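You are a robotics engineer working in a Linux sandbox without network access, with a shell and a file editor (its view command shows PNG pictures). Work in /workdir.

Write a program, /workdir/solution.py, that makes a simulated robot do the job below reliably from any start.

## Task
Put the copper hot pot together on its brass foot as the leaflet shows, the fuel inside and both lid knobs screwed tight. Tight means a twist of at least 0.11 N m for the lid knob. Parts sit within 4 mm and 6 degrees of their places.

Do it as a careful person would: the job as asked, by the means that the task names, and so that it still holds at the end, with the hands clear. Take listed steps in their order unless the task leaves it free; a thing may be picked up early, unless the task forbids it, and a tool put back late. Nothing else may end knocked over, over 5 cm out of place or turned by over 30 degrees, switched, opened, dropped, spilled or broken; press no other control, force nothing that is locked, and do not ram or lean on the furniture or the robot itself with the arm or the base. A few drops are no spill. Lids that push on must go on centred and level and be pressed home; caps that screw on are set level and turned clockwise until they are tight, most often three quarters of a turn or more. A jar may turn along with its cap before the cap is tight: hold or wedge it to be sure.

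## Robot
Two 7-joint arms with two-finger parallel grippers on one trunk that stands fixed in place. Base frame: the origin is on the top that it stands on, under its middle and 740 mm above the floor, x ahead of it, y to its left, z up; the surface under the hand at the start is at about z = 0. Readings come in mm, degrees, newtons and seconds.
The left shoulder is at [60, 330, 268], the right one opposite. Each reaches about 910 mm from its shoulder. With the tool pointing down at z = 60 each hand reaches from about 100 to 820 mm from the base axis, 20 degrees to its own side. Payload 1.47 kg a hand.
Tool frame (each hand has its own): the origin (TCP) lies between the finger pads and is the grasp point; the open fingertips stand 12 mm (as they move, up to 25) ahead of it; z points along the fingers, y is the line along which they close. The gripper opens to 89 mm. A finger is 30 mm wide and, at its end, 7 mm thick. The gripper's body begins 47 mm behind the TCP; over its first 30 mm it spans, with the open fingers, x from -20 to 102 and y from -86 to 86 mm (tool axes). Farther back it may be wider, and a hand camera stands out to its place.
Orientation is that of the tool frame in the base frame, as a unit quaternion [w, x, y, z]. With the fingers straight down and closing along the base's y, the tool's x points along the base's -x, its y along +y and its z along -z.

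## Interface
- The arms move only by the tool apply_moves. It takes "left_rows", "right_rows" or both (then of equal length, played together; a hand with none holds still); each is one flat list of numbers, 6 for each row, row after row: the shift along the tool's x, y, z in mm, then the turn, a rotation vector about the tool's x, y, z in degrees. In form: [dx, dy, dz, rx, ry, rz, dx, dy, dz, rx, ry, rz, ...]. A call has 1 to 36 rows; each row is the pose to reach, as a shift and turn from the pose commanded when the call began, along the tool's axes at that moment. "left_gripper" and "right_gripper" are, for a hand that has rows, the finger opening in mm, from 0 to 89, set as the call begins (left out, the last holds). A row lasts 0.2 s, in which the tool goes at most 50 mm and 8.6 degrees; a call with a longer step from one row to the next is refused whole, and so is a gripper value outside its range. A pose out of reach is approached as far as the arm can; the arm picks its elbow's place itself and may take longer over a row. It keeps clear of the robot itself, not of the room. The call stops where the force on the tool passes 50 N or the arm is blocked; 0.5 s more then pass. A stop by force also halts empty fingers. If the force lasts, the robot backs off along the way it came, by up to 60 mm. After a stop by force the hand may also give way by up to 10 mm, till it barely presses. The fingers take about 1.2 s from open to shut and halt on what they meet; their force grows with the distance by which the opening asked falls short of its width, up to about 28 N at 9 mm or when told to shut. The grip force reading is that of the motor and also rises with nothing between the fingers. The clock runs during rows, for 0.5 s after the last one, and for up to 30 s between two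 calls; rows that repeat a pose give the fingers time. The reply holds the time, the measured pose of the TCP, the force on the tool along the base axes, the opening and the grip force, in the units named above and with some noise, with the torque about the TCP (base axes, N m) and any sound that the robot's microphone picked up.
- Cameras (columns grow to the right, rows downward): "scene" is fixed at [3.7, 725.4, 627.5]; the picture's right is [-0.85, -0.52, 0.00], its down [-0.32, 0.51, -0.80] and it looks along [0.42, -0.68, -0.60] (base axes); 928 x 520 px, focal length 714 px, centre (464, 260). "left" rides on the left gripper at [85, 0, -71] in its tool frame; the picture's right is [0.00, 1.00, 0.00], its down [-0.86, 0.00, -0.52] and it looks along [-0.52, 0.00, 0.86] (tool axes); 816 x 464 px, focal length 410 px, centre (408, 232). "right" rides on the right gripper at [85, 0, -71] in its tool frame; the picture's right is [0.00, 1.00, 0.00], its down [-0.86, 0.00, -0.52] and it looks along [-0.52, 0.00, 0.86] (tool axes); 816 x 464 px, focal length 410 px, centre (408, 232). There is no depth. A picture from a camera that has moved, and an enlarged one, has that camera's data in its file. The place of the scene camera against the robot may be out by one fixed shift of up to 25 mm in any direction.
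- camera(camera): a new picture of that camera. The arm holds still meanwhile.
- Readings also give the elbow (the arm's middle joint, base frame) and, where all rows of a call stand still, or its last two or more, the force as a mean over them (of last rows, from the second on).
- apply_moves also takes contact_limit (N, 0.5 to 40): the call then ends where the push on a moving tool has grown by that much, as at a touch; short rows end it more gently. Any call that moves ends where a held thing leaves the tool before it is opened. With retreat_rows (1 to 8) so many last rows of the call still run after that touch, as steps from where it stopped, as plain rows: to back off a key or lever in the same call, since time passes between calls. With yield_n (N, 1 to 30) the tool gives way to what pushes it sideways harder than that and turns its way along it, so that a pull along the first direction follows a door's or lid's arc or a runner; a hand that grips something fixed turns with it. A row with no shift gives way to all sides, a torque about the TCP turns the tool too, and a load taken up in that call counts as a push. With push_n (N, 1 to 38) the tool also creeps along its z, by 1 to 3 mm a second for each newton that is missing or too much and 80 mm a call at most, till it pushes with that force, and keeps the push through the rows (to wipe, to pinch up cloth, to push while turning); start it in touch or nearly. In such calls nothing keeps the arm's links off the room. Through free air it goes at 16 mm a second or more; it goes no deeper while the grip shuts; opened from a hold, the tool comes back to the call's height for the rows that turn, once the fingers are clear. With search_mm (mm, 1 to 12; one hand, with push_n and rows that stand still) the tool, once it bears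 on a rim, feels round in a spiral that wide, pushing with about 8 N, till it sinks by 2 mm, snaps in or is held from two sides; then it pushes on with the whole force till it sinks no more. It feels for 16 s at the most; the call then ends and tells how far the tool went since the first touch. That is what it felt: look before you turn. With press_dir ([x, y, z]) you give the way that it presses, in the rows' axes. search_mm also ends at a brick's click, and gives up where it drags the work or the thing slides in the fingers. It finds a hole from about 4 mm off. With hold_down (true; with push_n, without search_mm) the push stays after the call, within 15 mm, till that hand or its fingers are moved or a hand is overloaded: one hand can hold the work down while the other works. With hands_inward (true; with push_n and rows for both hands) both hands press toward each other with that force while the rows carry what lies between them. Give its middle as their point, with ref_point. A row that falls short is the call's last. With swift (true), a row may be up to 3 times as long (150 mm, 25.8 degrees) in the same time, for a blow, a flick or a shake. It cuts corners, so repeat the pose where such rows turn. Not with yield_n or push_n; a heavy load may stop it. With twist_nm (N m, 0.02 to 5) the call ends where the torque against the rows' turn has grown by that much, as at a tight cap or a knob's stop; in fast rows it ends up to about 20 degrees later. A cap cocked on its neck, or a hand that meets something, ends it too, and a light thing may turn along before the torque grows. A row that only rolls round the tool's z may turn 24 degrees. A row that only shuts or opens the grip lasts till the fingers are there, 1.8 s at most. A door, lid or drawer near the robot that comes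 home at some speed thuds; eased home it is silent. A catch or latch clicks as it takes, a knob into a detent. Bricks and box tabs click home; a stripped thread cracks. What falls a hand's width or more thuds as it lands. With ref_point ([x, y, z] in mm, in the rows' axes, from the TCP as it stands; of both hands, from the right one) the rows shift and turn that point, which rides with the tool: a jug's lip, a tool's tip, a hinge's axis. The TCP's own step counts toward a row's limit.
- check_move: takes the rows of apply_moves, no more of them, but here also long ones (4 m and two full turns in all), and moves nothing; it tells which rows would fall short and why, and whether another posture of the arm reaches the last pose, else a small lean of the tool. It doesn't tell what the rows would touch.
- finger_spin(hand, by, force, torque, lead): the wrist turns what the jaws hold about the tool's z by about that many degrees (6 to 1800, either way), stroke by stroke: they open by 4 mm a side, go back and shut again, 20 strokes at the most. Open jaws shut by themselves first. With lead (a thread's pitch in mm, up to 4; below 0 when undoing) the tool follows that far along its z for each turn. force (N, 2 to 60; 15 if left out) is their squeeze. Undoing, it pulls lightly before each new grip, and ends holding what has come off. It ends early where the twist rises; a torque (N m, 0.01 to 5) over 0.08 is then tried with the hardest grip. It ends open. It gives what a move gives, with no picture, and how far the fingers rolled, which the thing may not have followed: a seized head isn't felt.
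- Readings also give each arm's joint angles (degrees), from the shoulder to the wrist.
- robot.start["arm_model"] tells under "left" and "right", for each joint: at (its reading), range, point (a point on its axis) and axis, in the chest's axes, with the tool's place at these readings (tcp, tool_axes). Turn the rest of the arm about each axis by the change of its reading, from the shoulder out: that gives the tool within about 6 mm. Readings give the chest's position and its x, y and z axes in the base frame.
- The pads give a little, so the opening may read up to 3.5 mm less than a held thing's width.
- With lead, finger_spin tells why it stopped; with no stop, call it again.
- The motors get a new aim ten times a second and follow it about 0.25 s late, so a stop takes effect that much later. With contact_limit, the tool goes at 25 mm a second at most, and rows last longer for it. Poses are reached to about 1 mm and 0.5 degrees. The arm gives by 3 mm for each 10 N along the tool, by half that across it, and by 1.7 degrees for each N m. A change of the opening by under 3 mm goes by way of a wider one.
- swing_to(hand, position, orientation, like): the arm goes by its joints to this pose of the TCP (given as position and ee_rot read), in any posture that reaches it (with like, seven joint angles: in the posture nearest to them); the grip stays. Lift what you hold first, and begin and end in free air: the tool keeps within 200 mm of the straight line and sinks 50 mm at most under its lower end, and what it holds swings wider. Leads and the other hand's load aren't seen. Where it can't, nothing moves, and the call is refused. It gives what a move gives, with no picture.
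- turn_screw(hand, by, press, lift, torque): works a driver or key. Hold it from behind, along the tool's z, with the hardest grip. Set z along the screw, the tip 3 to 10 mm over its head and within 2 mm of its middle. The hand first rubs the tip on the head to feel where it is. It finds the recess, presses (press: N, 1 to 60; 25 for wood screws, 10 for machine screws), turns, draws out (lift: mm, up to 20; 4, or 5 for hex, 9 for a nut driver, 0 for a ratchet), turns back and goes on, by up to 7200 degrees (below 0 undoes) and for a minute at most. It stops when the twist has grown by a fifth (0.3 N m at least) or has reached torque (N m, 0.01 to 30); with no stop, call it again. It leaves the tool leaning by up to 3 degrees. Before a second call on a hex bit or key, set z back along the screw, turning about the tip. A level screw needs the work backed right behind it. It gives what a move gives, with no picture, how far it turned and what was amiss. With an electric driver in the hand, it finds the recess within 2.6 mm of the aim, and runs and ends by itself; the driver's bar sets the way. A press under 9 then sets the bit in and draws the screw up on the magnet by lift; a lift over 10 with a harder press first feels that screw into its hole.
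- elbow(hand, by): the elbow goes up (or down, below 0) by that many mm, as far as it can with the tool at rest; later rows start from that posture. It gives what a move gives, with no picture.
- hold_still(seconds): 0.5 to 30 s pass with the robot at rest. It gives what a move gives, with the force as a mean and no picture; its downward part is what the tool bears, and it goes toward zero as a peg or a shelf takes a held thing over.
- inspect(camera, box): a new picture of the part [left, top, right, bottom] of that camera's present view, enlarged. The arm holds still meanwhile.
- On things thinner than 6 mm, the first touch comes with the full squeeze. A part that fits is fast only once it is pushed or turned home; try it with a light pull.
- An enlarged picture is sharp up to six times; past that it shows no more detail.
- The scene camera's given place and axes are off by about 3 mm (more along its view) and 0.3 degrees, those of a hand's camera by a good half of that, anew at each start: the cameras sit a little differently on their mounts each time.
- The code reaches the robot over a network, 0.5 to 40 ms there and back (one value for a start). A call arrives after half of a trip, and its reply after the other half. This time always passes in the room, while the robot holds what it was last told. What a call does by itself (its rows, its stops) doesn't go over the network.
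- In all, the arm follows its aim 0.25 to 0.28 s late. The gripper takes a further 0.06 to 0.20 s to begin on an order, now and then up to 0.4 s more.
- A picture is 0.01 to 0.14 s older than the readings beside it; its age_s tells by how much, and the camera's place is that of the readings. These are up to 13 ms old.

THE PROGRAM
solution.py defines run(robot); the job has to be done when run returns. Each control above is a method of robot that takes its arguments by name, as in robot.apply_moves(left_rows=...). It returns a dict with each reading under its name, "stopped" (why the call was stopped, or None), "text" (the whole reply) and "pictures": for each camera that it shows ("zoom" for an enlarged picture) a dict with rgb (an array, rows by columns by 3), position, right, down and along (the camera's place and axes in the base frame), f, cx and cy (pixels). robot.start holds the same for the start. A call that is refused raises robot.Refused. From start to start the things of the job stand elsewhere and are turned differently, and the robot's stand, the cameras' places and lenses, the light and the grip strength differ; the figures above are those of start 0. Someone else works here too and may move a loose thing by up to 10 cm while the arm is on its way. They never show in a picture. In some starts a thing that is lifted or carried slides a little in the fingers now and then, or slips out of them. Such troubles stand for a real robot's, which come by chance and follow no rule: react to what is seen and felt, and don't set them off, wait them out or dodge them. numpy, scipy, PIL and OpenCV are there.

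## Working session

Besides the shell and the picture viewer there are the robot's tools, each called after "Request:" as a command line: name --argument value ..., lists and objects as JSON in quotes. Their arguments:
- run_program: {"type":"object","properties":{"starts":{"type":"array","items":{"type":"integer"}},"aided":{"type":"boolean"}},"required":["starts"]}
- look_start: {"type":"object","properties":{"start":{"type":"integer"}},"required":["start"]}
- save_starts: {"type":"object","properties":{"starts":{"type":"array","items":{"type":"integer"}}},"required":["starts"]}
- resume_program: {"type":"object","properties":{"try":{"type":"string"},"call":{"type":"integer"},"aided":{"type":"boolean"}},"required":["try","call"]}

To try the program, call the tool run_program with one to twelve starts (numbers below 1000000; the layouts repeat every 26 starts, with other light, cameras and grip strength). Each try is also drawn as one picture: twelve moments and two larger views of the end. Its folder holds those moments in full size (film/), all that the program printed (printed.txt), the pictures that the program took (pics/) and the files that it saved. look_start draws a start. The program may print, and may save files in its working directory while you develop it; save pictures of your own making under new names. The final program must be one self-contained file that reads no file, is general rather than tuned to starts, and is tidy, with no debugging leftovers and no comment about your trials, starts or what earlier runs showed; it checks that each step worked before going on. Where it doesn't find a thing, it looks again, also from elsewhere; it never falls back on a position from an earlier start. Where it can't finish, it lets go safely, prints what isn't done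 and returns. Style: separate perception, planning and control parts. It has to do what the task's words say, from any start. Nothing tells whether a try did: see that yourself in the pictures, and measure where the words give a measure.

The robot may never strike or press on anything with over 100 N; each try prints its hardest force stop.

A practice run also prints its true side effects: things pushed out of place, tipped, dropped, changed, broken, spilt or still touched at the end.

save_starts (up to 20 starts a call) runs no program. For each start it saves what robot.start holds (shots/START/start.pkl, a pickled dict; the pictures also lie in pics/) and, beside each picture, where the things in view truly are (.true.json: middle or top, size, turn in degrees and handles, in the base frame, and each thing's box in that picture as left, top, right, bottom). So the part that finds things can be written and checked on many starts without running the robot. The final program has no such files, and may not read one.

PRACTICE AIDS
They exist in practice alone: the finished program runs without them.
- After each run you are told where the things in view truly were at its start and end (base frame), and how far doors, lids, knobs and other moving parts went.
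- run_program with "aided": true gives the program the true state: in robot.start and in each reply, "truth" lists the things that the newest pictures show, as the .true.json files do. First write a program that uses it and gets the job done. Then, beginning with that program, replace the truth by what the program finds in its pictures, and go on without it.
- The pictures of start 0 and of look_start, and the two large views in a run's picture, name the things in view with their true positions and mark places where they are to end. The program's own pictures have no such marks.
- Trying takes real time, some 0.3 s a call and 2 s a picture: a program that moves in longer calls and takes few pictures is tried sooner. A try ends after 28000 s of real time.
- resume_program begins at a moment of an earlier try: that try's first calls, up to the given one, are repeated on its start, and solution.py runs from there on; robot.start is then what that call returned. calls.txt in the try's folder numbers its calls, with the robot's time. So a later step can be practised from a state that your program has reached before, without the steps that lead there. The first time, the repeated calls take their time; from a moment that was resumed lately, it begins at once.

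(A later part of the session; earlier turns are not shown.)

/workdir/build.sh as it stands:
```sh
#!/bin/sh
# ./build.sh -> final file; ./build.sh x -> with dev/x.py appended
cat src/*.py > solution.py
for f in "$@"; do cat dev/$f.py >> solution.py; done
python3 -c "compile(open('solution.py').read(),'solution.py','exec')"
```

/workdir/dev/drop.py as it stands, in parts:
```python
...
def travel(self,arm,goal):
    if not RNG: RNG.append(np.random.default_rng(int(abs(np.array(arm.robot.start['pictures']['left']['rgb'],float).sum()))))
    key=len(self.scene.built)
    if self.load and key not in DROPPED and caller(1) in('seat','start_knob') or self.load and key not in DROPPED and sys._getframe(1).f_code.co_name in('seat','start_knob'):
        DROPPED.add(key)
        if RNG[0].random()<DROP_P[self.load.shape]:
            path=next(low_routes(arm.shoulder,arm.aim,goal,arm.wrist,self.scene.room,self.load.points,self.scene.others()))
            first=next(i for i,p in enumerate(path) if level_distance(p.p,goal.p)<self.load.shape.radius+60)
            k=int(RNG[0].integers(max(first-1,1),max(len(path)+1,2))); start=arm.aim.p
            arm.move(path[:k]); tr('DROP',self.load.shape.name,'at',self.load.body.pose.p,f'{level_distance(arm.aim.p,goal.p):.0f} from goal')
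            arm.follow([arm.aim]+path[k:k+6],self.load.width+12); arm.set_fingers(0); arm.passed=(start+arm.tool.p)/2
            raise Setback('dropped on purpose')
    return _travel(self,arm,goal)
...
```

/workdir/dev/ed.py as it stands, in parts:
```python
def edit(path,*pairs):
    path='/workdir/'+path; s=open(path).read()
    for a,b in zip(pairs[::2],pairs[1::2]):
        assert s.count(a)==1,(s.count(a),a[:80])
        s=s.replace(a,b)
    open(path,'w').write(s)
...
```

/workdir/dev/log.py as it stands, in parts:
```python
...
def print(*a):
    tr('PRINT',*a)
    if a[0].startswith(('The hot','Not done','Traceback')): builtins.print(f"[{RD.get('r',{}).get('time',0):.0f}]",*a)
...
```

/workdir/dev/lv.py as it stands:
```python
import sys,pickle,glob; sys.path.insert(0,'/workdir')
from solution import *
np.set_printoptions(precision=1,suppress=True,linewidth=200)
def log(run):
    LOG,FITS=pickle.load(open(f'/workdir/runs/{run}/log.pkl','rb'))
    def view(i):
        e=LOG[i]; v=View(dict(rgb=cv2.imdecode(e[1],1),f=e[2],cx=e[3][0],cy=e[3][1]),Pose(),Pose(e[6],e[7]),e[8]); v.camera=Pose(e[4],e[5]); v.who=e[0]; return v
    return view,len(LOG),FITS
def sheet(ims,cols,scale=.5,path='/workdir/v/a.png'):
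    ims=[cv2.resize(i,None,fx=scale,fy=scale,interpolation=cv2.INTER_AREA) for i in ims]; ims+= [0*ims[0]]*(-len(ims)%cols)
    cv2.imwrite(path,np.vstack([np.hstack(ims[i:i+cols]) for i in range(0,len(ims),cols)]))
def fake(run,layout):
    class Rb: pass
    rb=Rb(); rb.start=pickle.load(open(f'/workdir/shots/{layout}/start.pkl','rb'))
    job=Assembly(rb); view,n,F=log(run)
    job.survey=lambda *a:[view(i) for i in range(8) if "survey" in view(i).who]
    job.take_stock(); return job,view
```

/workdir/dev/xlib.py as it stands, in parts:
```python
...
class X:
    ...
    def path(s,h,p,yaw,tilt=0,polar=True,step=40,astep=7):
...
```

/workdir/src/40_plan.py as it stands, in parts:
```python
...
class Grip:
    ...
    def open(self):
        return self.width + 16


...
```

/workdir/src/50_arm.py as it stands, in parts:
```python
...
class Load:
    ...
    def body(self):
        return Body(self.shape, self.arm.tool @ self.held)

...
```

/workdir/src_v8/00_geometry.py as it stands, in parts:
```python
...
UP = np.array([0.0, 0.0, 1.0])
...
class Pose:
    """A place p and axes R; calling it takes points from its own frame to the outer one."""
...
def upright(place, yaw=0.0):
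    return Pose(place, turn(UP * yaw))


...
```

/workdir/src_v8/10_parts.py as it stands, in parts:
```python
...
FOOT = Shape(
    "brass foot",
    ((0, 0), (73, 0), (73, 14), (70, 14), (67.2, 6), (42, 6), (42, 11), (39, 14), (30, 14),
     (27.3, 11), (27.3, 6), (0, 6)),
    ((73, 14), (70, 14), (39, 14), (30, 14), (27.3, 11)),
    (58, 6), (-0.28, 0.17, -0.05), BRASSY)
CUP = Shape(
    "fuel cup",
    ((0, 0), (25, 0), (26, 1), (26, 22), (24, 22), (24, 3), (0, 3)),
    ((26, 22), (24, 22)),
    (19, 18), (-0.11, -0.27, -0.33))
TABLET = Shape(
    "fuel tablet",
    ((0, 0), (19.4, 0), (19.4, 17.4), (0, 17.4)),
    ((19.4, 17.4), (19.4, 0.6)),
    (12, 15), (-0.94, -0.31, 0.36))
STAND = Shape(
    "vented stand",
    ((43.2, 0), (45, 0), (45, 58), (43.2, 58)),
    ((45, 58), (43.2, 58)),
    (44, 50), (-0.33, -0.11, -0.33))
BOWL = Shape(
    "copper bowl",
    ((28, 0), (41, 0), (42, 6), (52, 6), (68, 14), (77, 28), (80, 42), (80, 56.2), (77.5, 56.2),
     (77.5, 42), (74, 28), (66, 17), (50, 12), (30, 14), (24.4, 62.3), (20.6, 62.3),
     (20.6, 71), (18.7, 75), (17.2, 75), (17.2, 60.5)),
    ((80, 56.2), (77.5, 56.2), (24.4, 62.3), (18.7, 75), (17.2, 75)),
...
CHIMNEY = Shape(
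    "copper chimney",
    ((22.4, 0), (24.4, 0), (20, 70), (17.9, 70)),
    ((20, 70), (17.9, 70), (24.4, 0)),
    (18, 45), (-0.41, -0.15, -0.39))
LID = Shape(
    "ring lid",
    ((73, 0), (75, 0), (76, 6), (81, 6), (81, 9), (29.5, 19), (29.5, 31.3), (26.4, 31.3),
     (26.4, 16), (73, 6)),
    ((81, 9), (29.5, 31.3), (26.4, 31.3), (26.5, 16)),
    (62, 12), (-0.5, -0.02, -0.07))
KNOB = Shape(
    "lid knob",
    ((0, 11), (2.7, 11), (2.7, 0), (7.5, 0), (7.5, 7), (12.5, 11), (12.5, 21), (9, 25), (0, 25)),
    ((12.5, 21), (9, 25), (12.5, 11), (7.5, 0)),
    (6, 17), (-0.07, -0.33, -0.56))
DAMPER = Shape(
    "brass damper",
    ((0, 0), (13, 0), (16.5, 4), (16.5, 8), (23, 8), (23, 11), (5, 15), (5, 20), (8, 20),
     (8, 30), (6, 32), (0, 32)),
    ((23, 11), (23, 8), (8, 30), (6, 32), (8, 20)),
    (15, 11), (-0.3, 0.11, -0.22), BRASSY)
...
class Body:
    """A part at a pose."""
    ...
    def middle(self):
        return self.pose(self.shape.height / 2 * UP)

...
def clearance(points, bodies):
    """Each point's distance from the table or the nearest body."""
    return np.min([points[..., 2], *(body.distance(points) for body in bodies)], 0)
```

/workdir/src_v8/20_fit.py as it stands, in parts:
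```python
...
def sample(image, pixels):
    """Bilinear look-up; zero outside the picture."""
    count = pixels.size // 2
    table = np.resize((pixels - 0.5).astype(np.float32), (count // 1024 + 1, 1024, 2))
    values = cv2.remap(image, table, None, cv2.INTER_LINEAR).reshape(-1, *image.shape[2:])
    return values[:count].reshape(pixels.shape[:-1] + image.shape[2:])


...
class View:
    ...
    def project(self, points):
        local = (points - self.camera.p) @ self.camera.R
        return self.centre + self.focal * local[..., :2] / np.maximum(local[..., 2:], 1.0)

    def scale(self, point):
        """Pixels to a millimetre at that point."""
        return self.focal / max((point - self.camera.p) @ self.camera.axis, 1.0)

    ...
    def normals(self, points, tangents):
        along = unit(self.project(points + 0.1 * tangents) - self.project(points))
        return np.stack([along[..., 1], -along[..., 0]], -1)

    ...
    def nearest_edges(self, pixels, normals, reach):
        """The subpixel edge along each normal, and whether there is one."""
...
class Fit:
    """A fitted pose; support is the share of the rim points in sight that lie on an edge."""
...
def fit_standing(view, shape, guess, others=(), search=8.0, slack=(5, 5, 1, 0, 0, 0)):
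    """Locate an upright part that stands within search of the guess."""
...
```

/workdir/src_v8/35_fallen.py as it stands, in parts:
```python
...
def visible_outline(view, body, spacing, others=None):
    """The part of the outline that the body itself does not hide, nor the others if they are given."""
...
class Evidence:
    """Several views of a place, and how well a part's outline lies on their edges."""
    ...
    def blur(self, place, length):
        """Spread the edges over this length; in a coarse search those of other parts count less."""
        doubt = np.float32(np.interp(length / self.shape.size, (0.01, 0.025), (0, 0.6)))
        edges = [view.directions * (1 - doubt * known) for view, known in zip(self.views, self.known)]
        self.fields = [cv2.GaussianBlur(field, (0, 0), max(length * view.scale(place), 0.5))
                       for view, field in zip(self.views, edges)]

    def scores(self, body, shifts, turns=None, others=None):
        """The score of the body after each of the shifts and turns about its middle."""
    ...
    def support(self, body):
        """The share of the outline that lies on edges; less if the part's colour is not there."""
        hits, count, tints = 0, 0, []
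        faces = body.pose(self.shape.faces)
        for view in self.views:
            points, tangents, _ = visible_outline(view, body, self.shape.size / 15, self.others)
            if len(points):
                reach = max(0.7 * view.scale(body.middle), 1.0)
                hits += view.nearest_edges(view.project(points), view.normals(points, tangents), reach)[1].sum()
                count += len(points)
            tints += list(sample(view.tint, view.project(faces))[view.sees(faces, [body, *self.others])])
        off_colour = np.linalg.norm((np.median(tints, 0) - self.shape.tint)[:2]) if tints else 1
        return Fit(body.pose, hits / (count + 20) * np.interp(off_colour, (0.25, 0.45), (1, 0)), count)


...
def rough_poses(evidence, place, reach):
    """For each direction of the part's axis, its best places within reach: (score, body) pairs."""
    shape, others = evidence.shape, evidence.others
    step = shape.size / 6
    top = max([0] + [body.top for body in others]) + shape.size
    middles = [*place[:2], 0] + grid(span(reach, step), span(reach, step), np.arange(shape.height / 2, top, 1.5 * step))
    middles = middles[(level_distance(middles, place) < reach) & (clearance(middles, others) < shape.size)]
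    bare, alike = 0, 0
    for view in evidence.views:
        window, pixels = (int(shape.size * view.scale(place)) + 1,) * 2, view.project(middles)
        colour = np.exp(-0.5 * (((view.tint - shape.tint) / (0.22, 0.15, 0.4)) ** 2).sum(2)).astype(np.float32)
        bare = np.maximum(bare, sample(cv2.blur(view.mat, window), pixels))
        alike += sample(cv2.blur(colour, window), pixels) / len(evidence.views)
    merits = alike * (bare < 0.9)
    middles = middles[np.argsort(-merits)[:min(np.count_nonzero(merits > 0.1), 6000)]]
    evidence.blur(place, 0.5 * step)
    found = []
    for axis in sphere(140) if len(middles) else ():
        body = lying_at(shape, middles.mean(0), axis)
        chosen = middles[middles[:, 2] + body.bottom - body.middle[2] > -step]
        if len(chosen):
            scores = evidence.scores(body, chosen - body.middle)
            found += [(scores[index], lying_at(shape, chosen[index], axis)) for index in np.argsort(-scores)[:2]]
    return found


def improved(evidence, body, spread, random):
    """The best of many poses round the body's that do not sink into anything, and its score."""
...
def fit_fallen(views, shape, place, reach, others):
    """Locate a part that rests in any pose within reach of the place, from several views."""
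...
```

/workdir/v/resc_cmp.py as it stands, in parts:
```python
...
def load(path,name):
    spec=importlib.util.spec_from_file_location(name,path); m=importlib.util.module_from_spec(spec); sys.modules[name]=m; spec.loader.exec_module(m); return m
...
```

```bash
cd /workdir && ./build.sh && cat > v/fl.py <<'E'
import sys; sys.path.insert(0,'/workdir/dev')
from lv import *
SH={s.name:s for s in (FOOT,CUP,TABLET,STAND,BOWL,CHIMNEY,LID,KNOB,DAMPER)}
def case(run,k):
    view,n,F=log(run)
    ids,name,place,reach,others,truth,p,R,sup=pickle.load(open(f'/workdir/runs/{run}/fallen.pkl','rb'))[k]
    return [view(i) for i in ids],SH[name],place,reach,[Body(SH[n],Pose(p,R)) for n,p,R in others],truth,Pose(p,R),sup
E
cat > v/c1.py <<'E'
from fl import *
views,shape,place,reach,others,truth,pose,sup=case('043_start4006',1)
print(place,reach,[(o.shape.name,o.pose.p) for o in others])
m=np.array([place])
for v in views:
    window=(int(shape.size*v.scale(place))+1,)*2; px=v.project(m)
    colour=np.exp(-0.5*(((v.tint-shape.tint)/(0.22,0.15,0.4))**2).sum(2)).astype(np.float32)
    print('bare',sample(cv2.blur(v.mat,window),px),'alike %.2f'%sample(cv2.blur(colour,window),px)[0],np.round(sample(cv2.blur(v.tint,window),px),2).tolist())
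ch=[o for o in others if o.shape is CHIMNEY][0]
seat=upright(ch.pose.p+62*UP)
ev=Evidence(views,shape,others)
print('support at seat',ev.support(Body(shape,seat)))
for v in views: 
    f=fit_standing(v,shape,seat,others,search=6,slack=(5,5,1.5,2,2,0)); print(f.pose.p,f.pose.tilt,f.support,f.points)
b=Body(shape,pose); print('sunk',clearance(b.pose(shape.skin),others).min(), ev.support(b))
r=rough_poses(ev,place,reach); r.sort(key=lambda e:-e[0])
for s,b in r[:8]: print('%.3f'%s,b.middle,round(b.pose.tilt))
print('seat score',ev.scores(Body(shape,seat),np.zeros((1,3))))
E
cd v && python3 c1.py
```

```text
[221.3 370.4 196.6] 29.610954794263105 [('brass foot', array([222.2, 370. ,   0. ])), ('fuel cup', array([222.2, 370. ,   6. ])), ('fuel tablet', array([222.6, 371.6,   9. ])), ('vented stand', array([222.8, 368.5,   6. ])), ('copper bowl', array([222.3, 370. ,  55.9])), ('copper chimney', array([222.1, 370. , 118.2])), ('ring lid', array([222.4, 370.1, 106.6])), ('lid knob', array([237.2, 306.8, 116.1])), ('lid knob', array([207.7, 432.9, 115. ]))]
bare [0.] alike 0.32 [[-0.4000000059604645, 0.1899999976158142, -0.07000000029802322]]
bare [0.] alike 0.69 [[-0.36000001430511475, 0.11999999731779099, -0.1899999976158142]]
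bare [0.1] alike 0.54 [[-0.2800000011920929, 0.07999999821186066, -0.2199999988079071]]
support at seat Fit(pose=<solution.Pose object at 0x7f9c70d27050>, support=np.float64(0.6701183431952663), points=656)
[221.2 371.  180. ] 0.26646282516743824 0.9357798165137615 218
[221.4 370.4 180.2] 0.22039304373971544 0.908675799086758 219
[221.4 369.8 179.8] 0.08436913720802192 0.9360730593607306 219
sunk -1.25 Fit(pose=<solution.Pose object at 0x7f9c8aac13d0>, support=np.float64(0.5229885057471264), points=328)
0.156 [221.3 370.4 198.6] 0
0.152 [221.3 370.4 143.8] 14
0.151 [221.3 370.4 143.8] 0
0.149 [221.3 370.4 143.8] 10
0.144 [221.3 370.4 149.9] 14
0.143 [221.3 370.4 143.8] 20
0.142 [221.3 370.4 149.9] 10
0.133 [225.3 370.4 149.9] 20
seat score [0.2]
```

```bash
cd /workdir/v && cat > c2.py <<'E'
from fl import *
views,shape,place,reach,others,truth,pose,sup=case('043_start4006',1)
evidence, random = Evidence(views, shape, others), np.random.default_rng(0)
found = rough_poses(evidence, place, reach)
for keep, spread in ((30, 0.1), (15, 0.065), (8, 0.04), (4, 0.025), (3, 0.013), (2, 0.007), (2, 0.004)):
    evidence.blur(place, 0.6 * spread * shape.size)
    bodies = [body for _, body in sorted(found, key=lambda entry: -entry[0])]
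    alike = [body for body in bodies if body.pose.axis @ bodies[0].pose.axis > 0]
    flipped = [body for body in bodies if body not in alike]
    found = [improved(evidence, body, spread * shape.size, random) for body in alike[:keep] + flipped[:keep]]
    print(spread,[('%.3f'%s,round(b.middle[2]),round(b.pose.tilt)) for s,b in sorted(found,key=lambda e:-e[0])[:7]])
print([(f.support,f.points,f.pose.p) for f in [evidence.support(b) for _,b in found]])
E
python3 c2.py
```

```text
0.1 [('0.225', 197, 1), ('0.166', 147, 11), ('0.155', 148, 15), ('0.154', 147, 11), ('0.153', 149, 32), ('0.153', 144, 19), ('0.152', 150, 14)]
0.065 [('0.323', 197, 1), ('0.184', 147, 5), ('0.182', 149, 7), ('0.181', 146, 6), ('0.176', 146, 7), ('0.176', 147, 20), ('0.173', 146, 8)]
0.04 [('0.453', 197, 0), ('0.206', 147, 9), ('0.201', 146, 8), ('0.189', 149, 11), ('0.188', 145, 11), ('0.184', 147, 9), ('0.184', 146, 8)]
0.025 [('0.593', 197, 0), ('0.246', 147, 8), ('0.231', 147, 7), ('0.203', 136, 176), ('0.198', 134, 166), ('0.196', 133, 169), ('0.174', 150, 11)]
0.013 [('0.693', 197, 0), ('0.270', 147, 9), ('0.258', 147, 8), ('0.228', 133, 170), ('0.216', 134, 169), ('0.201', 136, 176)]
0.007 [('0.716', 197, 0), ('0.272', 147, 9), ('0.227', 133, 170), ('0.222', 134, 170)]
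0.004 [('0.716', 197, 0), ('0.272', 147, 9), ('0.238', 133, 171), ('0.216', 133, 171)]
[(np.float64(0.9214814814814815), 655, array([221.5, 370.5, 180.8])), (np.float64(0.5115089514066496), 371, array([224.9, 370.1, 130.9])), (np.float64(0.5323529411764706), 320, array([222.1, 370.7, 148.4])), (np.float64(0.5210084033613446), 337, array([221.9, 370.5, 149.1]))]
```

```bash
cd /workdir/v && cat > c3.py <<'E'
from fl import *
import os
rows=[]
for f in sorted(glob.glob('/workdir/runs/*/fallen.pkl')):
    run=f.split('/')[-2]; E=pickle.load(open(f,'rb'))
    for k in range(len(E)):
        if E[k][-1]<0.33: continue
        try: views,shape,place,reach,others,truth,pose,sup=case(run,k)
        except Exception as e: print(run,k,e); continue
        b=Body(shape,pose); ev=Evidence(views,shape,others)
        hits=count=ownhits=own=whole=0
        for view,known in zip(views,ev.known):
            points,tangents,w=visible_outline(view,b,shape.size/15,others); whole+=w
            if not len(points): continue
            r=max(0.7*view.scale(b.middle),1.0)
            edges,found=view.nearest_edges(view.project(points),view.normals(points,tangents),r)
            bor=found&(sample(known[...,0],edges)>0.5)
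            hits+=found.sum(); count+=len(points); ownhits+=(found&~bor).sum(); own+=(~bor).sum()
        err=min([np.linalg.norm(np.array(t[0])-b.middle) for t in truth],default=-1)
        rows.append((run,k,shape.name,reach,err,sup,ev.support(b).support,hits,count,ownhits,own,whole,b.middle,b.pose.tilt))
pickle.dump(rows,open('rows.pkl','wb')); print(len(rows))
E
time python3 c3.py | tail -5
cat > c4.py <<'E'
import pickle,numpy as np
np.set_printoptions(precision=0,suppress=True)
rows=pickle.load(open('rows.pkl','rb'))
n=0
for run,k,name,reach,err,sup,s2,hits,count,oh,own,whole,m,tilt in rows:
    o=oh/(own+20)*s2/max(hits/(count+20),1e-6)
    if 0<=err<6 and o>0.55 and count/whole>.6: n+=1; continue
    print(run,k,name[-7:],'r%.0f'%reach,'err %.0f'%err,'sup %.2f own %.2f vis %.2f'%(s2,o,count/whole),m,round(tilt))
print(n)
E
python3 c4.py
```

```text
026_start2011 27 [Errno 2] No such file or directory: '/workdir/runs/026_start2011/log.pkl'
026_start2011 35 [Errno 2] No such file or directory: '/workdir/runs/026_start2011/log.pkl'
026_start2011 36 [Errno 2] No such file or directory: '/workdir/runs/026_start2011/log.pkl'
026_start2011 43 [Errno 2] No such file or directory: '/workdir/runs/026_start2011/log.pkl'
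143
018_start20 1 ing lid r64 err 2 sup 0.54 own 0.54 vis 1.00 [276. 220.  14.] 179
018_start20 8 ing lid r64 err 2 sup 0.52 own 0.52 vis 1.00 [276. 220.  15.] 179
020_start106 0  tablet r109 err -1 sup 0.74 own 0.71 vis 1.00 [245. 370.  38.] 3
020_start106 1  tablet r28 err -1 sup 0.93 own 0.92 vis 1.00 [245. 370.  37.] 2
020_start107 2 ing lid r170 err -1 sup 0.00 own 0.00 vis 0.46 [224. 382. -34.] 175
021_start137 0 uel cup r32 err -1 sup 0.85 own 0.80 vis 0.92 [297.  70.  19.] 180
022_start201 4 id knob r103 err 1 sup 0.50 own 0.49 vis 0.84 [275. 114. 129.] 2
022_start205 0  tablet r28 err 43 sup 0.00 own 0.00 vis 0.85 [192.  66.  16.] 34
022_start205 1  tablet r28 err 46 sup 0.00 own 0.00 vis 0.58 [191.  78.  10.] 10
022_start205 2  tablet r28 err 43 sup 0.00 own 0.00 vis 0.81 [193.  62.  17.] 27
022_start205 3  tablet r28 err 50 sup 0.00 own 0.00 vis 0.64 [191.  77.  13.] 12
022_start205 4  tablet r28 err 52 sup 0.00 own 0.00 vis 0.62 [189.  77.  10.] 10
022_start205 5  tablet r28 err 52 sup 0.00 own 0.00 vis 0.64 [189.  77.  11.] 7
022_start205 6  tablet r28 err 51 sup 0.00 own 0.00 vis 0.60 [190.  77.  10.] 12
023_start1007 0 id knob r24 err -1 sup 0.94 own 0.94 vis 1.00 [ 218. -129.   12.] 180
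023_start1007 1 id knob r24 err -1 sup 0.87 own 0.87 vis 1.00 [ 270. -118.   12.] 91
023_start1013 0 id knob r24 err -1 sup 0.83 own 0.83 vis 1.00 [276.  22.  13.] 68
023_start1034 0 ing lid r170 err -1 sup 0.83 own 0.64 vis 0.84 [249. 422. 123.] 0
023_start1034 1 ing lid r64 err -1 sup 0.83 own 0.69 vis 0.83 [249. 422. 122.] 0
026_start2005 0 ing lid r64 err 1 sup 0.74 own 0.50 vis 0.83 [221. 382. 121.] 0
027_start2011 0 chimney r41 err -1 sup 0.81 own 0.79 vis 0.97 [312. 162.  24.] 94
027_start2011 1 chimney r41 err -1 sup 0.84 own 0.84 vis 1.00 [424. 467.  23.] 94
028_start2019 5 id knob r24 err 3 sup 0.52 own 0.52 vis 0.85 [155. 303.  12.] 27
028_start2019 7 id knob r24 err 4 sup 0.50 own 0.50 vis 1.00 [155. 303.  13.] 24
028_start2021 0 chimney r131 err 309 sup 0.34 own 0.11 vis 0.73 [218.  77.  97.] 159
028_start2021 1 chimney r41 err 315 sup 0.36 own 0.25 vis 0.49 [217.  68.  94.] 33
028_start2021 6 id knob r24 err 325 sup 0.37 own 0.37 vis 1.00 [40.  8. 13.] 58
043_start4006 1  damper r30 err 61 sup 0.52 own 0.46 vis 0.38 [223. 371. 135.] 177
043_start4007 1 id knob r103 err 105 sup 0.41 own 0.31 vis 0.41 [271. 429.  12.] 100
114
real	0m56.680s
user	0m55.838s
sys	0m0.651s
```

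```bash
cd /workdir && cat > v/e.py <<'E'
import sys; sys.path.insert(0,'/workdir/dev')
from ed import edit
edit('/workdir/src/35_fallen.py',
'''        """The share of the outline that lies on edges; less if the part's colour is not there."""
        hits, count, tints = 0, 0, []
''','''        """The share of the outline that lies on edges; less if it is mostly hidden or its colour is not there."""
        hits, count, unhidden, tints = 0, 0, [], []
''',
'''            points, tangents, _ = visible_outline(view, body, self.shape.size / 15, self.others)
''','''            points, tangents, whole = visible_outline(view, body, self.shape.size / 15, self.others)
            unhidden.append(len(points) / max(whole, 1))
''',
'''        return Fit(body.pose, hits / (count + 20) * np.interp(off_colour, (0.25, 0.45), (1, 0)), count)
''','''        trust = np.interp(off_colour, (0.25, 0.45), (1, 0)) * np.interp(np.mean(unhidden), (0.3, 0.6), (0.65, 1))
        return Fit(body.pose, trust * hits / (count + 20), count)
''',
'''        chosen = middles[middles[:, 2] + body.bottom - body.middle[2] > -step]
''','''        chosen = np.vstack([middles, place])
        chosen = chosen[chosen[:, 2] + body.bottom - body.middle[2] > -step]
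''')
E
cat dev/ed.py; python3 v/e.py && ./build.sh && cat > v/c5.py <<'E'
from fl import *
import os
rows=pickle.load(open('rows.pkl','rb'))
part=int(sys.argv[1])
sel=[r for r in rows if r[12][2]>30 or r[4]>6 or r[7]/max(r[11],1)<0.55]
print(len(sel))
for run,k,name,reach,err,sup,s2,*_ in sel[part::2]:
    if reach>70 or s2==0: continue
    views,shape,place,reach,others,truth,pose,sup=case(run,k)
    f=fit_fallen(views,shape,np.array(place,float),reach,others); b=Body(shape,f.pose)
    e=min([np.linalg.norm(np.array(t[0])-b.middle) for t in truth],default=-1)
    print(run,k,name[-6:],'old err %.0f sup %.2f | new err %.0f sup %.2f moved %.0f'%(err,sup,e,f.support,np.linalg.norm(b.middle-Body(shape,pose).middle)),flush=True)
E
cd v; (OMP_NUM_THREADS=1 python3 c5.py 0 > c5a.txt 2>&1 &); OMP_NUM_THREADS=1 timeout 560 python3 c5.py 1 > c5b.txt 2>&1; sleep 5; cat c5a.txt c5b.txt
```

```text
def edit(path,*pairs):
    path='/workdir/'+path; s=open(path).read()
    for a,b in zip(pairs[::2],pairs[1::2]):
        assert s.count(a)==1,(s.count(a),a[:80])
        s=s.replace(a,b)
    open(path,'w').write(s)
def between(path,start,end,new):
    path='/workdir/'+path; s=open(path).read(); i=s.index(start); j=s.index(end,i) if end else len(s)
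    open(path,'w').write(s[:i]+new+s[j:])
python3.13: can't open file '/workdir/v/c5.py': [Errno 2] No such file or directory
python3.13: can't open file '/workdir/v/c5.py': [Errno 2] No such file or directoryTraceback (most recent call last):
  File "/workdir/v/e.py", line 3, in <module>
    edit('/workdir/src/35_fallen.py',
    ~~~~^^^^^^^^^^^^^^^^^^^^^^^^^^^^^
    '''        """The share of the outline that lies on edges; less if the part's colour is not there."""
    ^^^^^^^^^^^^^^^^^^^^^^^^^^^^^^^^^^^^^^^^^^^^^^^^^^^^^^^^^^^^^^^^^^^^^^^^^^^^^^^^^^^^^^^^^^^^^^^^^^^^^
    ...<14 lines>...
            chosen = chosen[chosen[:, 2] + body.bottom - body.middle[2] > -step]
            ^^^^^^^^^^^^^^^^^^^^^^^^^^^^^^^^^^^^^^^^^^^^^^^^^^^^^^^^^^^^^^^^^^^^
    ''')
    ^^^^
  File "/workdir/dev/ed.py", line 2, in edit
    path='/workdir/'+path; s=open(path).read()
                             ~~~~^^^^^^
FileNotFoundError: [Errno 2] No such file or directory: '/workdir//workdir/src/35_fallen.py'
```

```bash
cd /workdir && sed -i "s#edit('/workdir/src#edit('src#" v/e.py && python3 v/e.py && ./build.sh && cat > v/c5.py <<'E'
from fl import *
import os
rows=pickle.load(open('rows.pkl','rb'))
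part=int(sys.argv[1])
sel=[r for r in rows if r[12][2]>30 or r[4]>6 or r[7]/max(r[11],1)<0.55]
print(len(sel))
for run,k,name,reach,err,sup,s2,*_ in sel[part::2]:
    if reach>70 or s2==0: continue
    views,shape,place,reach,others,truth,pose,sup=case(run,k)
    f=fit_fallen(views,shape,np.array(place,float),reach,others); b=Body(shape,f.pose)
    e=min([np.linalg.norm(np.array(t[0])-b.middle) for t in truth],default=-1)
    print(run,k,name[-6:],'old err %.0f sup %.2f | new err %.0f sup %.2f moved %.0f'%(err,sup,e,f.support,np.linalg.norm(b.middle-Body(shape,pose).middle)),flush=True)
E
cd v; (OMP_NUM_THREADS=1 python3 c5.py 0 > c5a.txt 2>&1 &); OMP_NUM_THREADS=1 timeout 540 python3 c5.py 1 > c5b.txt 2>&1; sleep 20; cat c5a.txt c5b.txt
```

```text
86
018_start20 1 ng lid old err 2 sup 0.53 | new err 1 sup 0.59 moved 1
018_start4 1  stand old err 1 sup 0.94 | new err 1 sup 0.93 moved 0
018_start9 1 r bowl old err 0 sup 0.74 | new err 0 sup 0.76 moved 0
018_start9 3 r bowl old err 1 sup 0.74 | new err 1 sup 0.75 moved 0
018_start9 5 r bowl old err 1 sup 0.73 | new err 1 sup 0.76 moved 0
018_start9 7 r bowl old err 1 sup 0.75 | new err 1 sup 0.75 moved 0
018_start9 9 r bowl old err 1 sup 0.75 | new err 1 sup 0.75 moved 0
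018_start9 11 r bowl old err 1 sup 0.79 | new err 1 sup 0.77 moved 0
018_start9 13 r bowl old err 0 sup 0.77 | new err 1 sup 0.78 moved 0
018_start9 15 r bowl old err 1 sup 0.81 | new err 1 sup 0.79 moved 0
018_start9 17 r bowl old err 1 sup 0.67 | new err 1 sup 0.74 moved 1
018_start9 19 r bowl old err 1 sup 0.71 | new err 1 sup 0.73 moved 0
020_start106 1 tablet old err -1 sup 0.93 | new err -1 sup 0.94 moved 0
022_start203 0  stand old err 1 sup 0.95 | new err 1 sup 0.94 moved 0
022_start203 3 ng lid old err 1 sup 0.83 | new err 1 sup 0.84 moved 0
022_start204 3 r bowl old err 0 sup 0.74 | new err 0 sup 0.75 moved 0
022_start204 5 himney old err 1 sup 0.87 | new err 1 sup 0.87 moved 0
022_start207 2 himney old err 1 sup 0.90 | new err 1 sup 0.87 moved 0
022_start207 6 d knob old err 0 sup 0.91 | new err 0 sup 0.91 moved 0
023_start1034 1 ng lid old err -1 sup 0.84 | new err -1 sup 0.84 moved 0
026_start2005 1 d knob old err 0 sup 0.90 | new err 0 sup 0.88 moved 0
026_start2008 0 d knob old err 1 sup 0.89 | new err 0 sup 0.89 moved 0
028_start2019 4 r bowl old err 1 sup 0.68 | new err 0 sup 0.69 moved 0
028_start2019 7 d knob old err 4 sup 0.53 | new err 4 sup 0.52 moved 0
028_start2020 2 r bowl old err 1 sup 0.78 | new err 1 sup 0.77 moved 0
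028_start2021 1 himney old err 315 sup 0.36 | new err 316 sup 0.33 moved 2
028_start2021 14 d knob old err 1 sup 0.92 | new err 1 sup 0.90 moved 0
028_start2021 16 d knob old err 1 sup 0.91 | new err 1 sup 0.90 moved 0
028_start2021 18 d knob old err 1 sup 0.91 | new err 0 sup 0.91 moved 0
028_start2021 20 d knob old err 1 sup 0.91 | new err 1 sup 0.90 moved 0
86
018_start20 8 ng lid old err 2 sup 0.52 | new err 2 sup 0.53 moved 0
018_start9 0 r bowl old err 1 sup 0.78 | new err 1 sup 0.80 moved 0
018_start9 2 r bowl old err 1 sup 0.75 | new err 1 sup 0.75 moved 0
018_start9 4 r bowl old err 1 sup 0.76 | new err 1 sup 0.75 moved 0
018_start9 6 r bowl old err 1 sup 0.76 | new err 1 sup 0.76 moved 0
018_start9 8 r bowl old err 1 sup 0.77 | new err 1 sup 0.79 moved 0
018_start9 10 r bowl old err 1 sup 0.76 | new err 1 sup 0.77 moved 0
018_start9 12 r bowl old err 1 sup 0.80 | new err 1 sup 0.80 moved 0
018_start9 14 r bowl old err 1 sup 0.76 | new err 1 sup 0.75 moved 0
018_start9 16 r bowl old err 1 sup 0.69 | new err 1 sup 0.71 moved 0
018_start9 18 r bowl old err 1 sup 0.66 | new err 1 sup 0.75 moved 0
022_start200 2 r bowl old err 1 sup 0.75 | new err 1 sup 0.76 moved 0
022_start200 5 himney old err 0 sup 0.88 | new err 0 sup 0.87 moved 0
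022_start200 8 damper old err 1 sup 0.93 | new err 1 sup 0.93 moved 0
022_start201 5 d knob old err 1 sup 0.94 | new err 1 sup 0.93 moved 0
026_start2005 0 ng lid old err 1 sup 0.75 | new err 1 sup 0.75 moved 0
026_start2007 0 d knob old err 0 sup 0.91 | new err 0 sup 0.91 moved 0
028_start2019 5 d knob old err 3 sup 0.54 | new err 1 sup 0.49 moved 4
028_start2021 6 d knob old err 325 sup 0.37 | new err 325 sup 0.38 moved 0
028_start2021 15 d knob old err 0 sup 0.90 | new err 0 sup 0.89 moved 0
028_start2021 17 d knob old err 0 sup 0.94 | new err 0 sup 0.92 moved 0
028_start2021 19 d knob old err 0 sup 0.91 | new err 0 sup 0.89 moved 0
028_start2021 21 d knob old err 1 sup 0.90 | new err 1 sup 0.89 moved 0
028_start2021 23 d knob old err 0 sup 0.90 | new err 0 sup 0.89 moved 0
028_start2022 2  stand old err 1 sup 0.93 | new err 1 sup 0.92 moved 0
043_start4021 7 damper old err 0 sup 0.94 | new err 0 sup 0.94 moved 0
```

```bash
cd /workdir && tail -3 v/c5a.txt; pgrep -f c5.py; cat > dev/damperonly.py <<'E'

DROP_P={CUP:0,TABLET:0,STAND:0,BOWL:0,CHIMNEY:0,LID:0,KNOB:0,DAMPER:1}
DROP_NEAR=15
CUT=1000
E
sed -i "s/<self.load.shape.radius+60)/<self.load.shape.radius+globals().get('DROP_NEAR',60))/" dev/drop.py && ./build.sh log cut damperonly drop
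```

```text
028_start2021 16 d knob old err 1 sup 0.91 | new err 1 sup 0.90 moved 0
028_start2021 18 d knob old err 1 sup 0.91 | new err 0 sup 0.91 moved 0
028_start2021 20 d knob old err 1 sup 0.91 | new err 1 sup 0.90 moved 0
4277
```

Request:
run_program --starts '[4006,4007,4008,4009,4011,4012]' --aided true

```text
start 4006: the program ran to its end; ended at 763 s after 636 calls; force stops 0; side effects: none; picture: runs/044_start4006/film.png
truly, at the start (base frame, mm): brass foot middle [222.0, 370.0, 7.0], turned -99.0 degrees; fuel cup middle [406.0, 488.0, 11.0], turned 89.0 degrees; fuel tablet middle [396.0, 355.0, 9.0], turned -126.0 degrees; vented stand middle [403.0, 587.0, 29.0], turned 81.0 degrees; copper bowl middle [221.0, 584.0, 38.0], turned -155.0 degrees; copper chimney middle [422.0, 273.0, 35.0], turned 111.0 degrees; ring lid middle [180.0, 165.0, 16.0], turned 90.0 degrees; brass damper middle [307.0, 122.0, 16.0], turned -167.0 degrees; lid knob middle [370.0, 24.0, 13.0], turned 65.0 degrees; lid knob middle [310.0, 214.0, 13.0], turned 13.0 degrees; slotted divider middle [296.0, -86.0, 37.0], turned 0.0 degrees; slotted divider middle [296.0, -122.0, 37.0], turned 0.0 degrees; copper pot leaflet middle [577.0, 363.0, 133.0], turned -91.0 degrees; slotted divider middle [296.0, -156.0, 37.0], turned 0.0 degrees; divider rack middle [296.0, -139.0, 14.0], turned -90.0 degrees; slotted divider middle [296.0, -192.0, 37.0], turned 0.0 degrees
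truly, at the end (base frame, mm): brass foot middle [223.0, 370.0, 7.0], turned -99.0 degrees; fuel cup middle [223.0, 371.0, 17.0], turned 179.0 degrees; vented stand middle [224.0, 369.0, 35.0], turned 60.0 degrees; copper bowl middle [224.0, 370.0, 94.0], turned 104.0 degrees; copper chimney middle [223.0, 370.0, 153.0], turned 146.0 degrees; ring lid middle [222.0, 370.0, 122.0], turned 104.0 degrees; brass damper middle [222.0, 370.0, 196.0], turned -51.0 degrees; lid knob middle [206.0, 433.0, 128.0], turned -26.0 degrees; lid knob middle [238.0, 307.0, 128.0], turned -6.0 degrees; bitter melon ring middle [253.0, 808.0, 13.0], turned 124.0 degrees; bitter melon ring middle [179.0, 808.0, 13.0], turned 107.0 degrees; bitter melon ring middle [325.0, 808.0, 13.0], turned 141.0 degrees; bitter melon ring middle [107.0, 808.0, 13.0], turned 90.0 degrees; food tray middle [216.0, 845.0, 6.0], turned -90.0 degrees; square pot middle [296.0, -375.0, 32.0], turned -90.0 degrees; pierced corn round middle [253.0, 882.0, 17.0], turned 124.0 degrees
[763] The hot pot is together.

start 4007: the program ran to its end; ended at 654 s after 530 calls; force stops 0; side effects: none; picture: runs/044_start4007/film.png
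truly, at the start (base frame, mm): brass foot middle [221.0, 383.0, 7.0], turned -93.0 degrees; fuel cup middle [379.0, 562.0, 11.0], turned 75.0 degrees; fuel tablet middle [253.0, 549.0, 9.0], turned -2.0 degrees; vented stand middle [408.0, 670.0, 29.0], turned 82.0 degrees; copper bowl middle [101.0, 591.0, 38.0], turned 121.0 degrees; copper chimney middle [340.0, 235.0, 35.0], turned -25.0 degrees; ring lid middle [201.0, 90.0, 16.0], turned -180.0 degrees; brass damper middle [441.0, 216.0, 16.0], turned -79.0 degrees; lid knob middle [376.0, 435.0, 13.0], turned -94.0 degrees; lid knob middle [358.0, 115.0, 13.0], turned -82.0 degrees; slotted divider middle [296.0, -36.0, 37.0], turned 0.0 degrees; bitter melon ring middle [106.0, 858.0, 13.0], turned 90.0 degrees; slotted divider middle [296.0, -71.0, 37.0], turned 0.0 degrees; bitter melon ring middle [179.0, 858.0, 13.0], turned 107.0 degrees; slotted divider middle [296.0, -106.0, 37.0], turned 0.0 degrees; pierced corn round middle [106.0, 932.0, 17.0], turned 90.0 degrees
truly, at the end (base frame, mm): brass foot middle [221.0, 383.0, 7.0], turned -93.0 degrees; fuel cup middle [222.0, 383.0, 17.0], turned 104.0 degrees; vented stand middle [221.0, 384.0, 35.0], turned -158.0 degrees; copper bowl middle [223.0, 384.0, 94.0], turned 107.0 degrees; copper chimney middle [222.0, 383.0, 153.0], turned 6.0 degrees; ring lid middle [221.0, 384.0, 122.0], turned -74.0 degrees; brass damper middle [222.0, 382.0, 196.0], turned 46.0 degrees; lid knob middle [239.0, 321.0, 128.0], turned 146.0 degrees; lid knob middle [203.0, 446.0, 128.0], turned 84.0 degrees; square pot middle [296.0, -325.0, 32.0], turned -90.0 degrees
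[654] The hot pot is together.

start 4008: the program ran to its end; ended at 937 s after 704 calls; force stops 0; side effects: none; picture: runs/044_start4008/film.png
truly, at the start (base frame, mm): brass foot middle [222.0, 51.0, 7.0], turned 161.0 degrees; fuel cup middle [387.0, 238.0, 11.0], turned 6.0 degrees; fuel tablet middle [488.0, -118.0, 9.0], turned 90.0 degrees; vented stand middle [461.0, 337.0, 29.0], turned 89.0 degrees; copper bowl middle [226.0, 259.0, 38.0], turned 14.0 degrees; copper chimney middle [385.0, 103.0, 35.0], turned -5.0 degrees; ring lid middle [327.0, -240.0, 16.0], turned -59.0 degrees; brass damper middle [370.0, -13.0, 16.0], turned -4.0 degrees; lid knob middle [551.0, -204.0, 13.0], turned -3.0 degrees; lid knob middle [435.0, 34.0, 13.0], turned -34.0 degrees; slotted divider middle [346.0, -386.0, 37.0], turned 0.0 degrees; slotted divider middle [346.0, -421.0, 37.0], turned 0.0 degrees; slotted divider middle [346.0, -456.0, 37.0], turned 0.0 degrees; copper pot leaflet middle [629.0, 84.0, 133.0], turned -88.0 degrees; divider rack middle [346.0, -439.0, 14.0], turned -90.0 degrees; slotted divider middle [346.0, -491.0, 37.0], turned 0.0 degrees
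truly, at the end (base frame, mm): brass foot middle [222.0, 51.0, 7.0], turned 161.0 degrees; vented stand middle [223.0, 50.0, 35.0], turned 30.0 degrees; copper bowl middle [222.0, 50.0, 94.0], turned 49.0 degrees; copper chimney middle [222.0, 50.0, 153.0], turned 84.0 degrees; ring lid middle [222.0, 52.0, 122.0], turned 49.0 degrees; brass damper middle [221.0, 50.0, 196.0], turned -20.0 degrees; lid knob middle [264.0, 101.0, 128.0], turned 138.0 degrees; pierced corn round middle [302.0, 582.0, 17.0], turned 124.0 degrees; bitter melon ring middle [229.0, 508.0, 13.0], turned 107.0 degrees; food tray middle [266.0, 545.0, 6.0], turned -90.0 degrees; slotted divider middle [346.0, -491.0, 37.0], turned 0.0 degrees; square pot middle [346.0, -675.0, 32.0], turned -90.0 degrees; bitter melon ring middle [156.0, 508.0, 13.0], turned 90.0 degrees; bitter melon ring middle [302.0, 508.0, 13.0], turned 124.0 degrees; pierced corn round middle [375.0, 582.0, 17.0], turned 141.0 degrees; slotted divider middle [346.0, -456.0, 37.0], turned 0.0 degrees
[937] The hot pot is together.

start 4009: the program ran to its end; ended at 798 s after 569 calls; force stops 0; side effects: none; picture: runs/044_start4009/film.png
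truly, at the start (base frame, mm): brass foot middle [277.0, 83.0, 7.0], turned -68.0 degrees; fuel cup middle [425.0, 227.0, 11.0], turned 103.0 degrees; fuel tablet middle [466.0, 154.0, 9.0], turned -178.0 degrees; vented stand middle [454.0, 322.0, 29.0], turned 87.0 degrees; copper bowl middle [245.0, 307.0, 38.0], turned 32.0 degrees; copper chimney middle [436.0, -27.0, 35.0], turned 44.0 degrees; ring lid middle [288.0, -118.0, 16.0], turned -86.0 degrees; brass damper middle [427.0, -152.0, 16.0], turned -71.0 degrees; lid knob middle [494.0, -136.0, 13.0], turned -95.0 degrees; lid knob middle [455.0, -291.0, 13.0], turned 43.0 degrees; bitter melon ring middle [375.0, 508.0, 13.0], turned 141.0 degrees; bitter melon ring middle [303.0, 508.0, 13.0], turned 124.0 degrees; copper pot leaflet middle [635.0, 82.0, 133.0], turned -88.0 degrees; slotted divider middle [346.0, -386.0, 37.0], turned 0.0 degrees; bitter melon ring middle [229.0, 508.0, 13.0], turned 107.0 degrees; slotted divider middle [346.0, -422.0, 37.0], turned 0.0 degrees
truly, at the end (base frame, mm): brass foot middle [277.0, 84.0, 7.0], turned -68.0 degrees; fuel cup middle [277.0, 83.0, 17.0], turned 73.0 degrees; fuel tablet middle [276.0, 83.0, 19.0], turned 151.0 degrees; vented stand middle [277.0, 84.0, 35.0], turned 42.0 degrees; copper bowl middle [277.0, 85.0, 94.0], turned -32.0 degrees; copper chimney middle [277.0, 84.0, 153.0], turned 42.0 degrees; ring lid middle [276.0, 83.0, 122.0], turned -31.0 degrees; brass damper middle [277.0, 84.0, 196.0], turned -51.0 degrees; lid knob middle [220.0, 117.0, 128.0], turned 131.0 degrees; lid knob middle [332.0, 50.0, 128.0], turned 9.0 degrees; pierced corn round middle [229.0, 582.0, 17.0], turned 107.0 degrees; pierced corn round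 middle [157.0, 582.0, 17.0], turned 90.0 degrees; pierced corn round middle [303.0, 582.0, 17.0], turned 124.0 degrees; pierced lotus slice middle [208.0, 695.0, 12.0], turned 141.0 degrees; bitter melon ring middle [229.0, 508.0, 13.0], turned 107.0 degrees; fish cake tube middle [131.0, 695.0, 17.0], turned 141.0 degrees
[798] The hot pot is together.

start 4011: the program ran to its end; ended at 642 s after 538 calls; force stops 0; side effects: none; picture: runs/044_start4011/film.png
truly, at the start (base frame, mm): brass foot middle [298.0, 70.0, 7.0], turned -90.0 degrees; fuel cup middle [464.0, 164.0, 11.0], turned -126.0 degrees; fuel tablet middle [445.0, 85.0, 9.0], turned 79.0 degrees; vented stand middle [446.0, 288.0, 29.0], turned 77.0 degrees; copper bowl middle [243.0, 268.0, 38.0], turned -24.0 degrees; copper chimney middle [368.0, -93.0, 35.0], turned -29.0 degrees; ring lid middle [188.0, -128.0, 16.0], turned -12.0 degrees; brass damper middle [479.0, -26.0, 16.0], turned -70.0 degrees; lid knob middle [524.0, -196.0, 13.0], turned -146.0 degrees; lid knob middle [400.0, -199.0, 13.0], turned 146.0 degrees; copper pot leaflet middle [635.0, 114.0, 133.0], turned -89.0 degrees; slotted divider middle [346.0, -386.0, 37.0], turned 0.0 degrees; slotted divider middle [346.0, -421.0, 37.0], turned 0.0 degrees; slotted divider middle [346.0, -456.0, 37.0], turned 0.0 degrees; divider rack middle [346.0, -439.0, 14.0], turned -90.0 degrees; bitter melon ring middle [375.0, 508.0, 13.0], turned 141.0 degrees
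truly, at the end (base frame, mm): brass foot middle [298.0, 70.0, 7.0], turned -90.0 degrees; fuel cup middle [299.0, 70.0, 17.0], turned -156.0 degrees; fuel tablet middle [297.0, 69.0, 19.0], turned 62.0 degrees; vented stand middle [299.0, 71.0, 35.0], turned 31.0 degrees; copper bowl middle [298.0, 69.0, 94.0], turned -34.0 degrees; copper chimney middle [299.0, 69.0, 153.0], turned -33.0 degrees; ring lid middle [299.0, 70.0, 122.0], turned -33.0 degrees; brass damper middle [299.0, 70.0, 196.0], turned -39.0 degrees; lid knob middle [354.0, 35.0, 128.0], turned 88.0 degrees; lid knob middle [245.0, 106.0, 128.0], turned 34.0 degrees; pierced corn round middle [229.0, 582.0, 17.0], turned 107.0 degrees; pierced corn round middle [156.0, 582.0, 17.0], turned 90.0 degrees; pierced corn round middle [302.0, 582.0, 17.0], turned 124.0 degrees; pierced lotus slice middle [208.0, 695.0, 12.0], turned 141.0 degrees; bitter melon ring middle [229.0, 508.0, 13.0], turned 107.0 degrees; fish cake tube middle [131.0, 695.0, 17.0], turned 141.0 degrees
[642] The hot pot is together.

start 4012: the program ran to its end; ended at 814 s after 568 calls; force stops 0; side effects: none; picture: runs/044_start4012/film.png
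truly, at the start (base frame, mm): brass foot middle [265.0, 65.0, 7.0], turned -96.0 degrees; fuel cup middle [451.0, 179.0, 11.0], turned -111.0 degrees; fuel tablet middle [478.0, 71.0, 9.0], turned 83.0 degrees; vented stand middle [451.0, 286.0, 29.0], turned 104.0 degrees; copper bowl middle [272.0, 293.0, 38.0], turned -3.0 degrees; copper chimney middle [404.0, 101.0, 35.0], turned 90.0 degrees; ring lid middle [249.0, -245.0, 16.0], turned 73.0 degrees; brass damper middle [393.0, -30.0, 16.0], turned -180.0 degrees; lid knob middle [274.0, -94.0, 13.0], turned 54.0 degrees; lid knob middle [434.0, -302.0, 13.0], turned 166.0 degrees; copper pot leaflet middle [633.0, 52.0, 133.0], turned -91.0 degrees; slotted divider middle [346.0, -386.0, 37.0], turned 0.0 degrees; slotted divider middle [346.0, -422.0, 37.0], turned 0.0 degrees; bitter melon ring middle [375.0, 508.0, 13.0], turned 141.0 degrees; slotted divider middle [346.0, -456.0, 37.0], turned 0.0 degrees; divider rack middle [346.0, -439.0, 14.0], turned -90.0 degrees
truly, at the end (base frame, mm): brass foot middle [265.0, 65.0, 7.0], turned -96.0 degrees; fuel cup middle [266.0, 65.0, 17.0], turned -141.0 degrees; vented stand middle [267.0, 65.0, 35.0], turned 59.0 degrees; copper bowl middle [267.0, 63.0, 94.0], turned 43.0 degrees; copper chimney middle [266.0, 64.0, 153.0], turned 72.0 degrees; ring lid middle [266.0, 64.0, 122.0], turned 43.0 degrees; brass damper middle [266.0, 65.0, 196.0], turned -174.0 degrees; lid knob middle [218.0, 20.0, 128.0], turned 20.0 degrees; lid knob middle [314.0, 108.0, 128.0], turned -151.0 degrees; square pot middle [346.0, -675.0, 32.0], turned -90.0 degrees; slotted divider middle [346.0, -492.0, 37.0], turned 0.0 degrees; slotted divider middle [346.0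, -456.0, 37.0], turned 0.0 degrees; slotted divider middle [346.0, -422.0, 37.0], turned 0.0 degrees; divider rack middle [346.0, -439.0, 14.0], turned -90.0 degrees; slotted divider middle [346.0, -386.0, 37.0], turned 0.0 degrees
[814] The hot pot is together.
```

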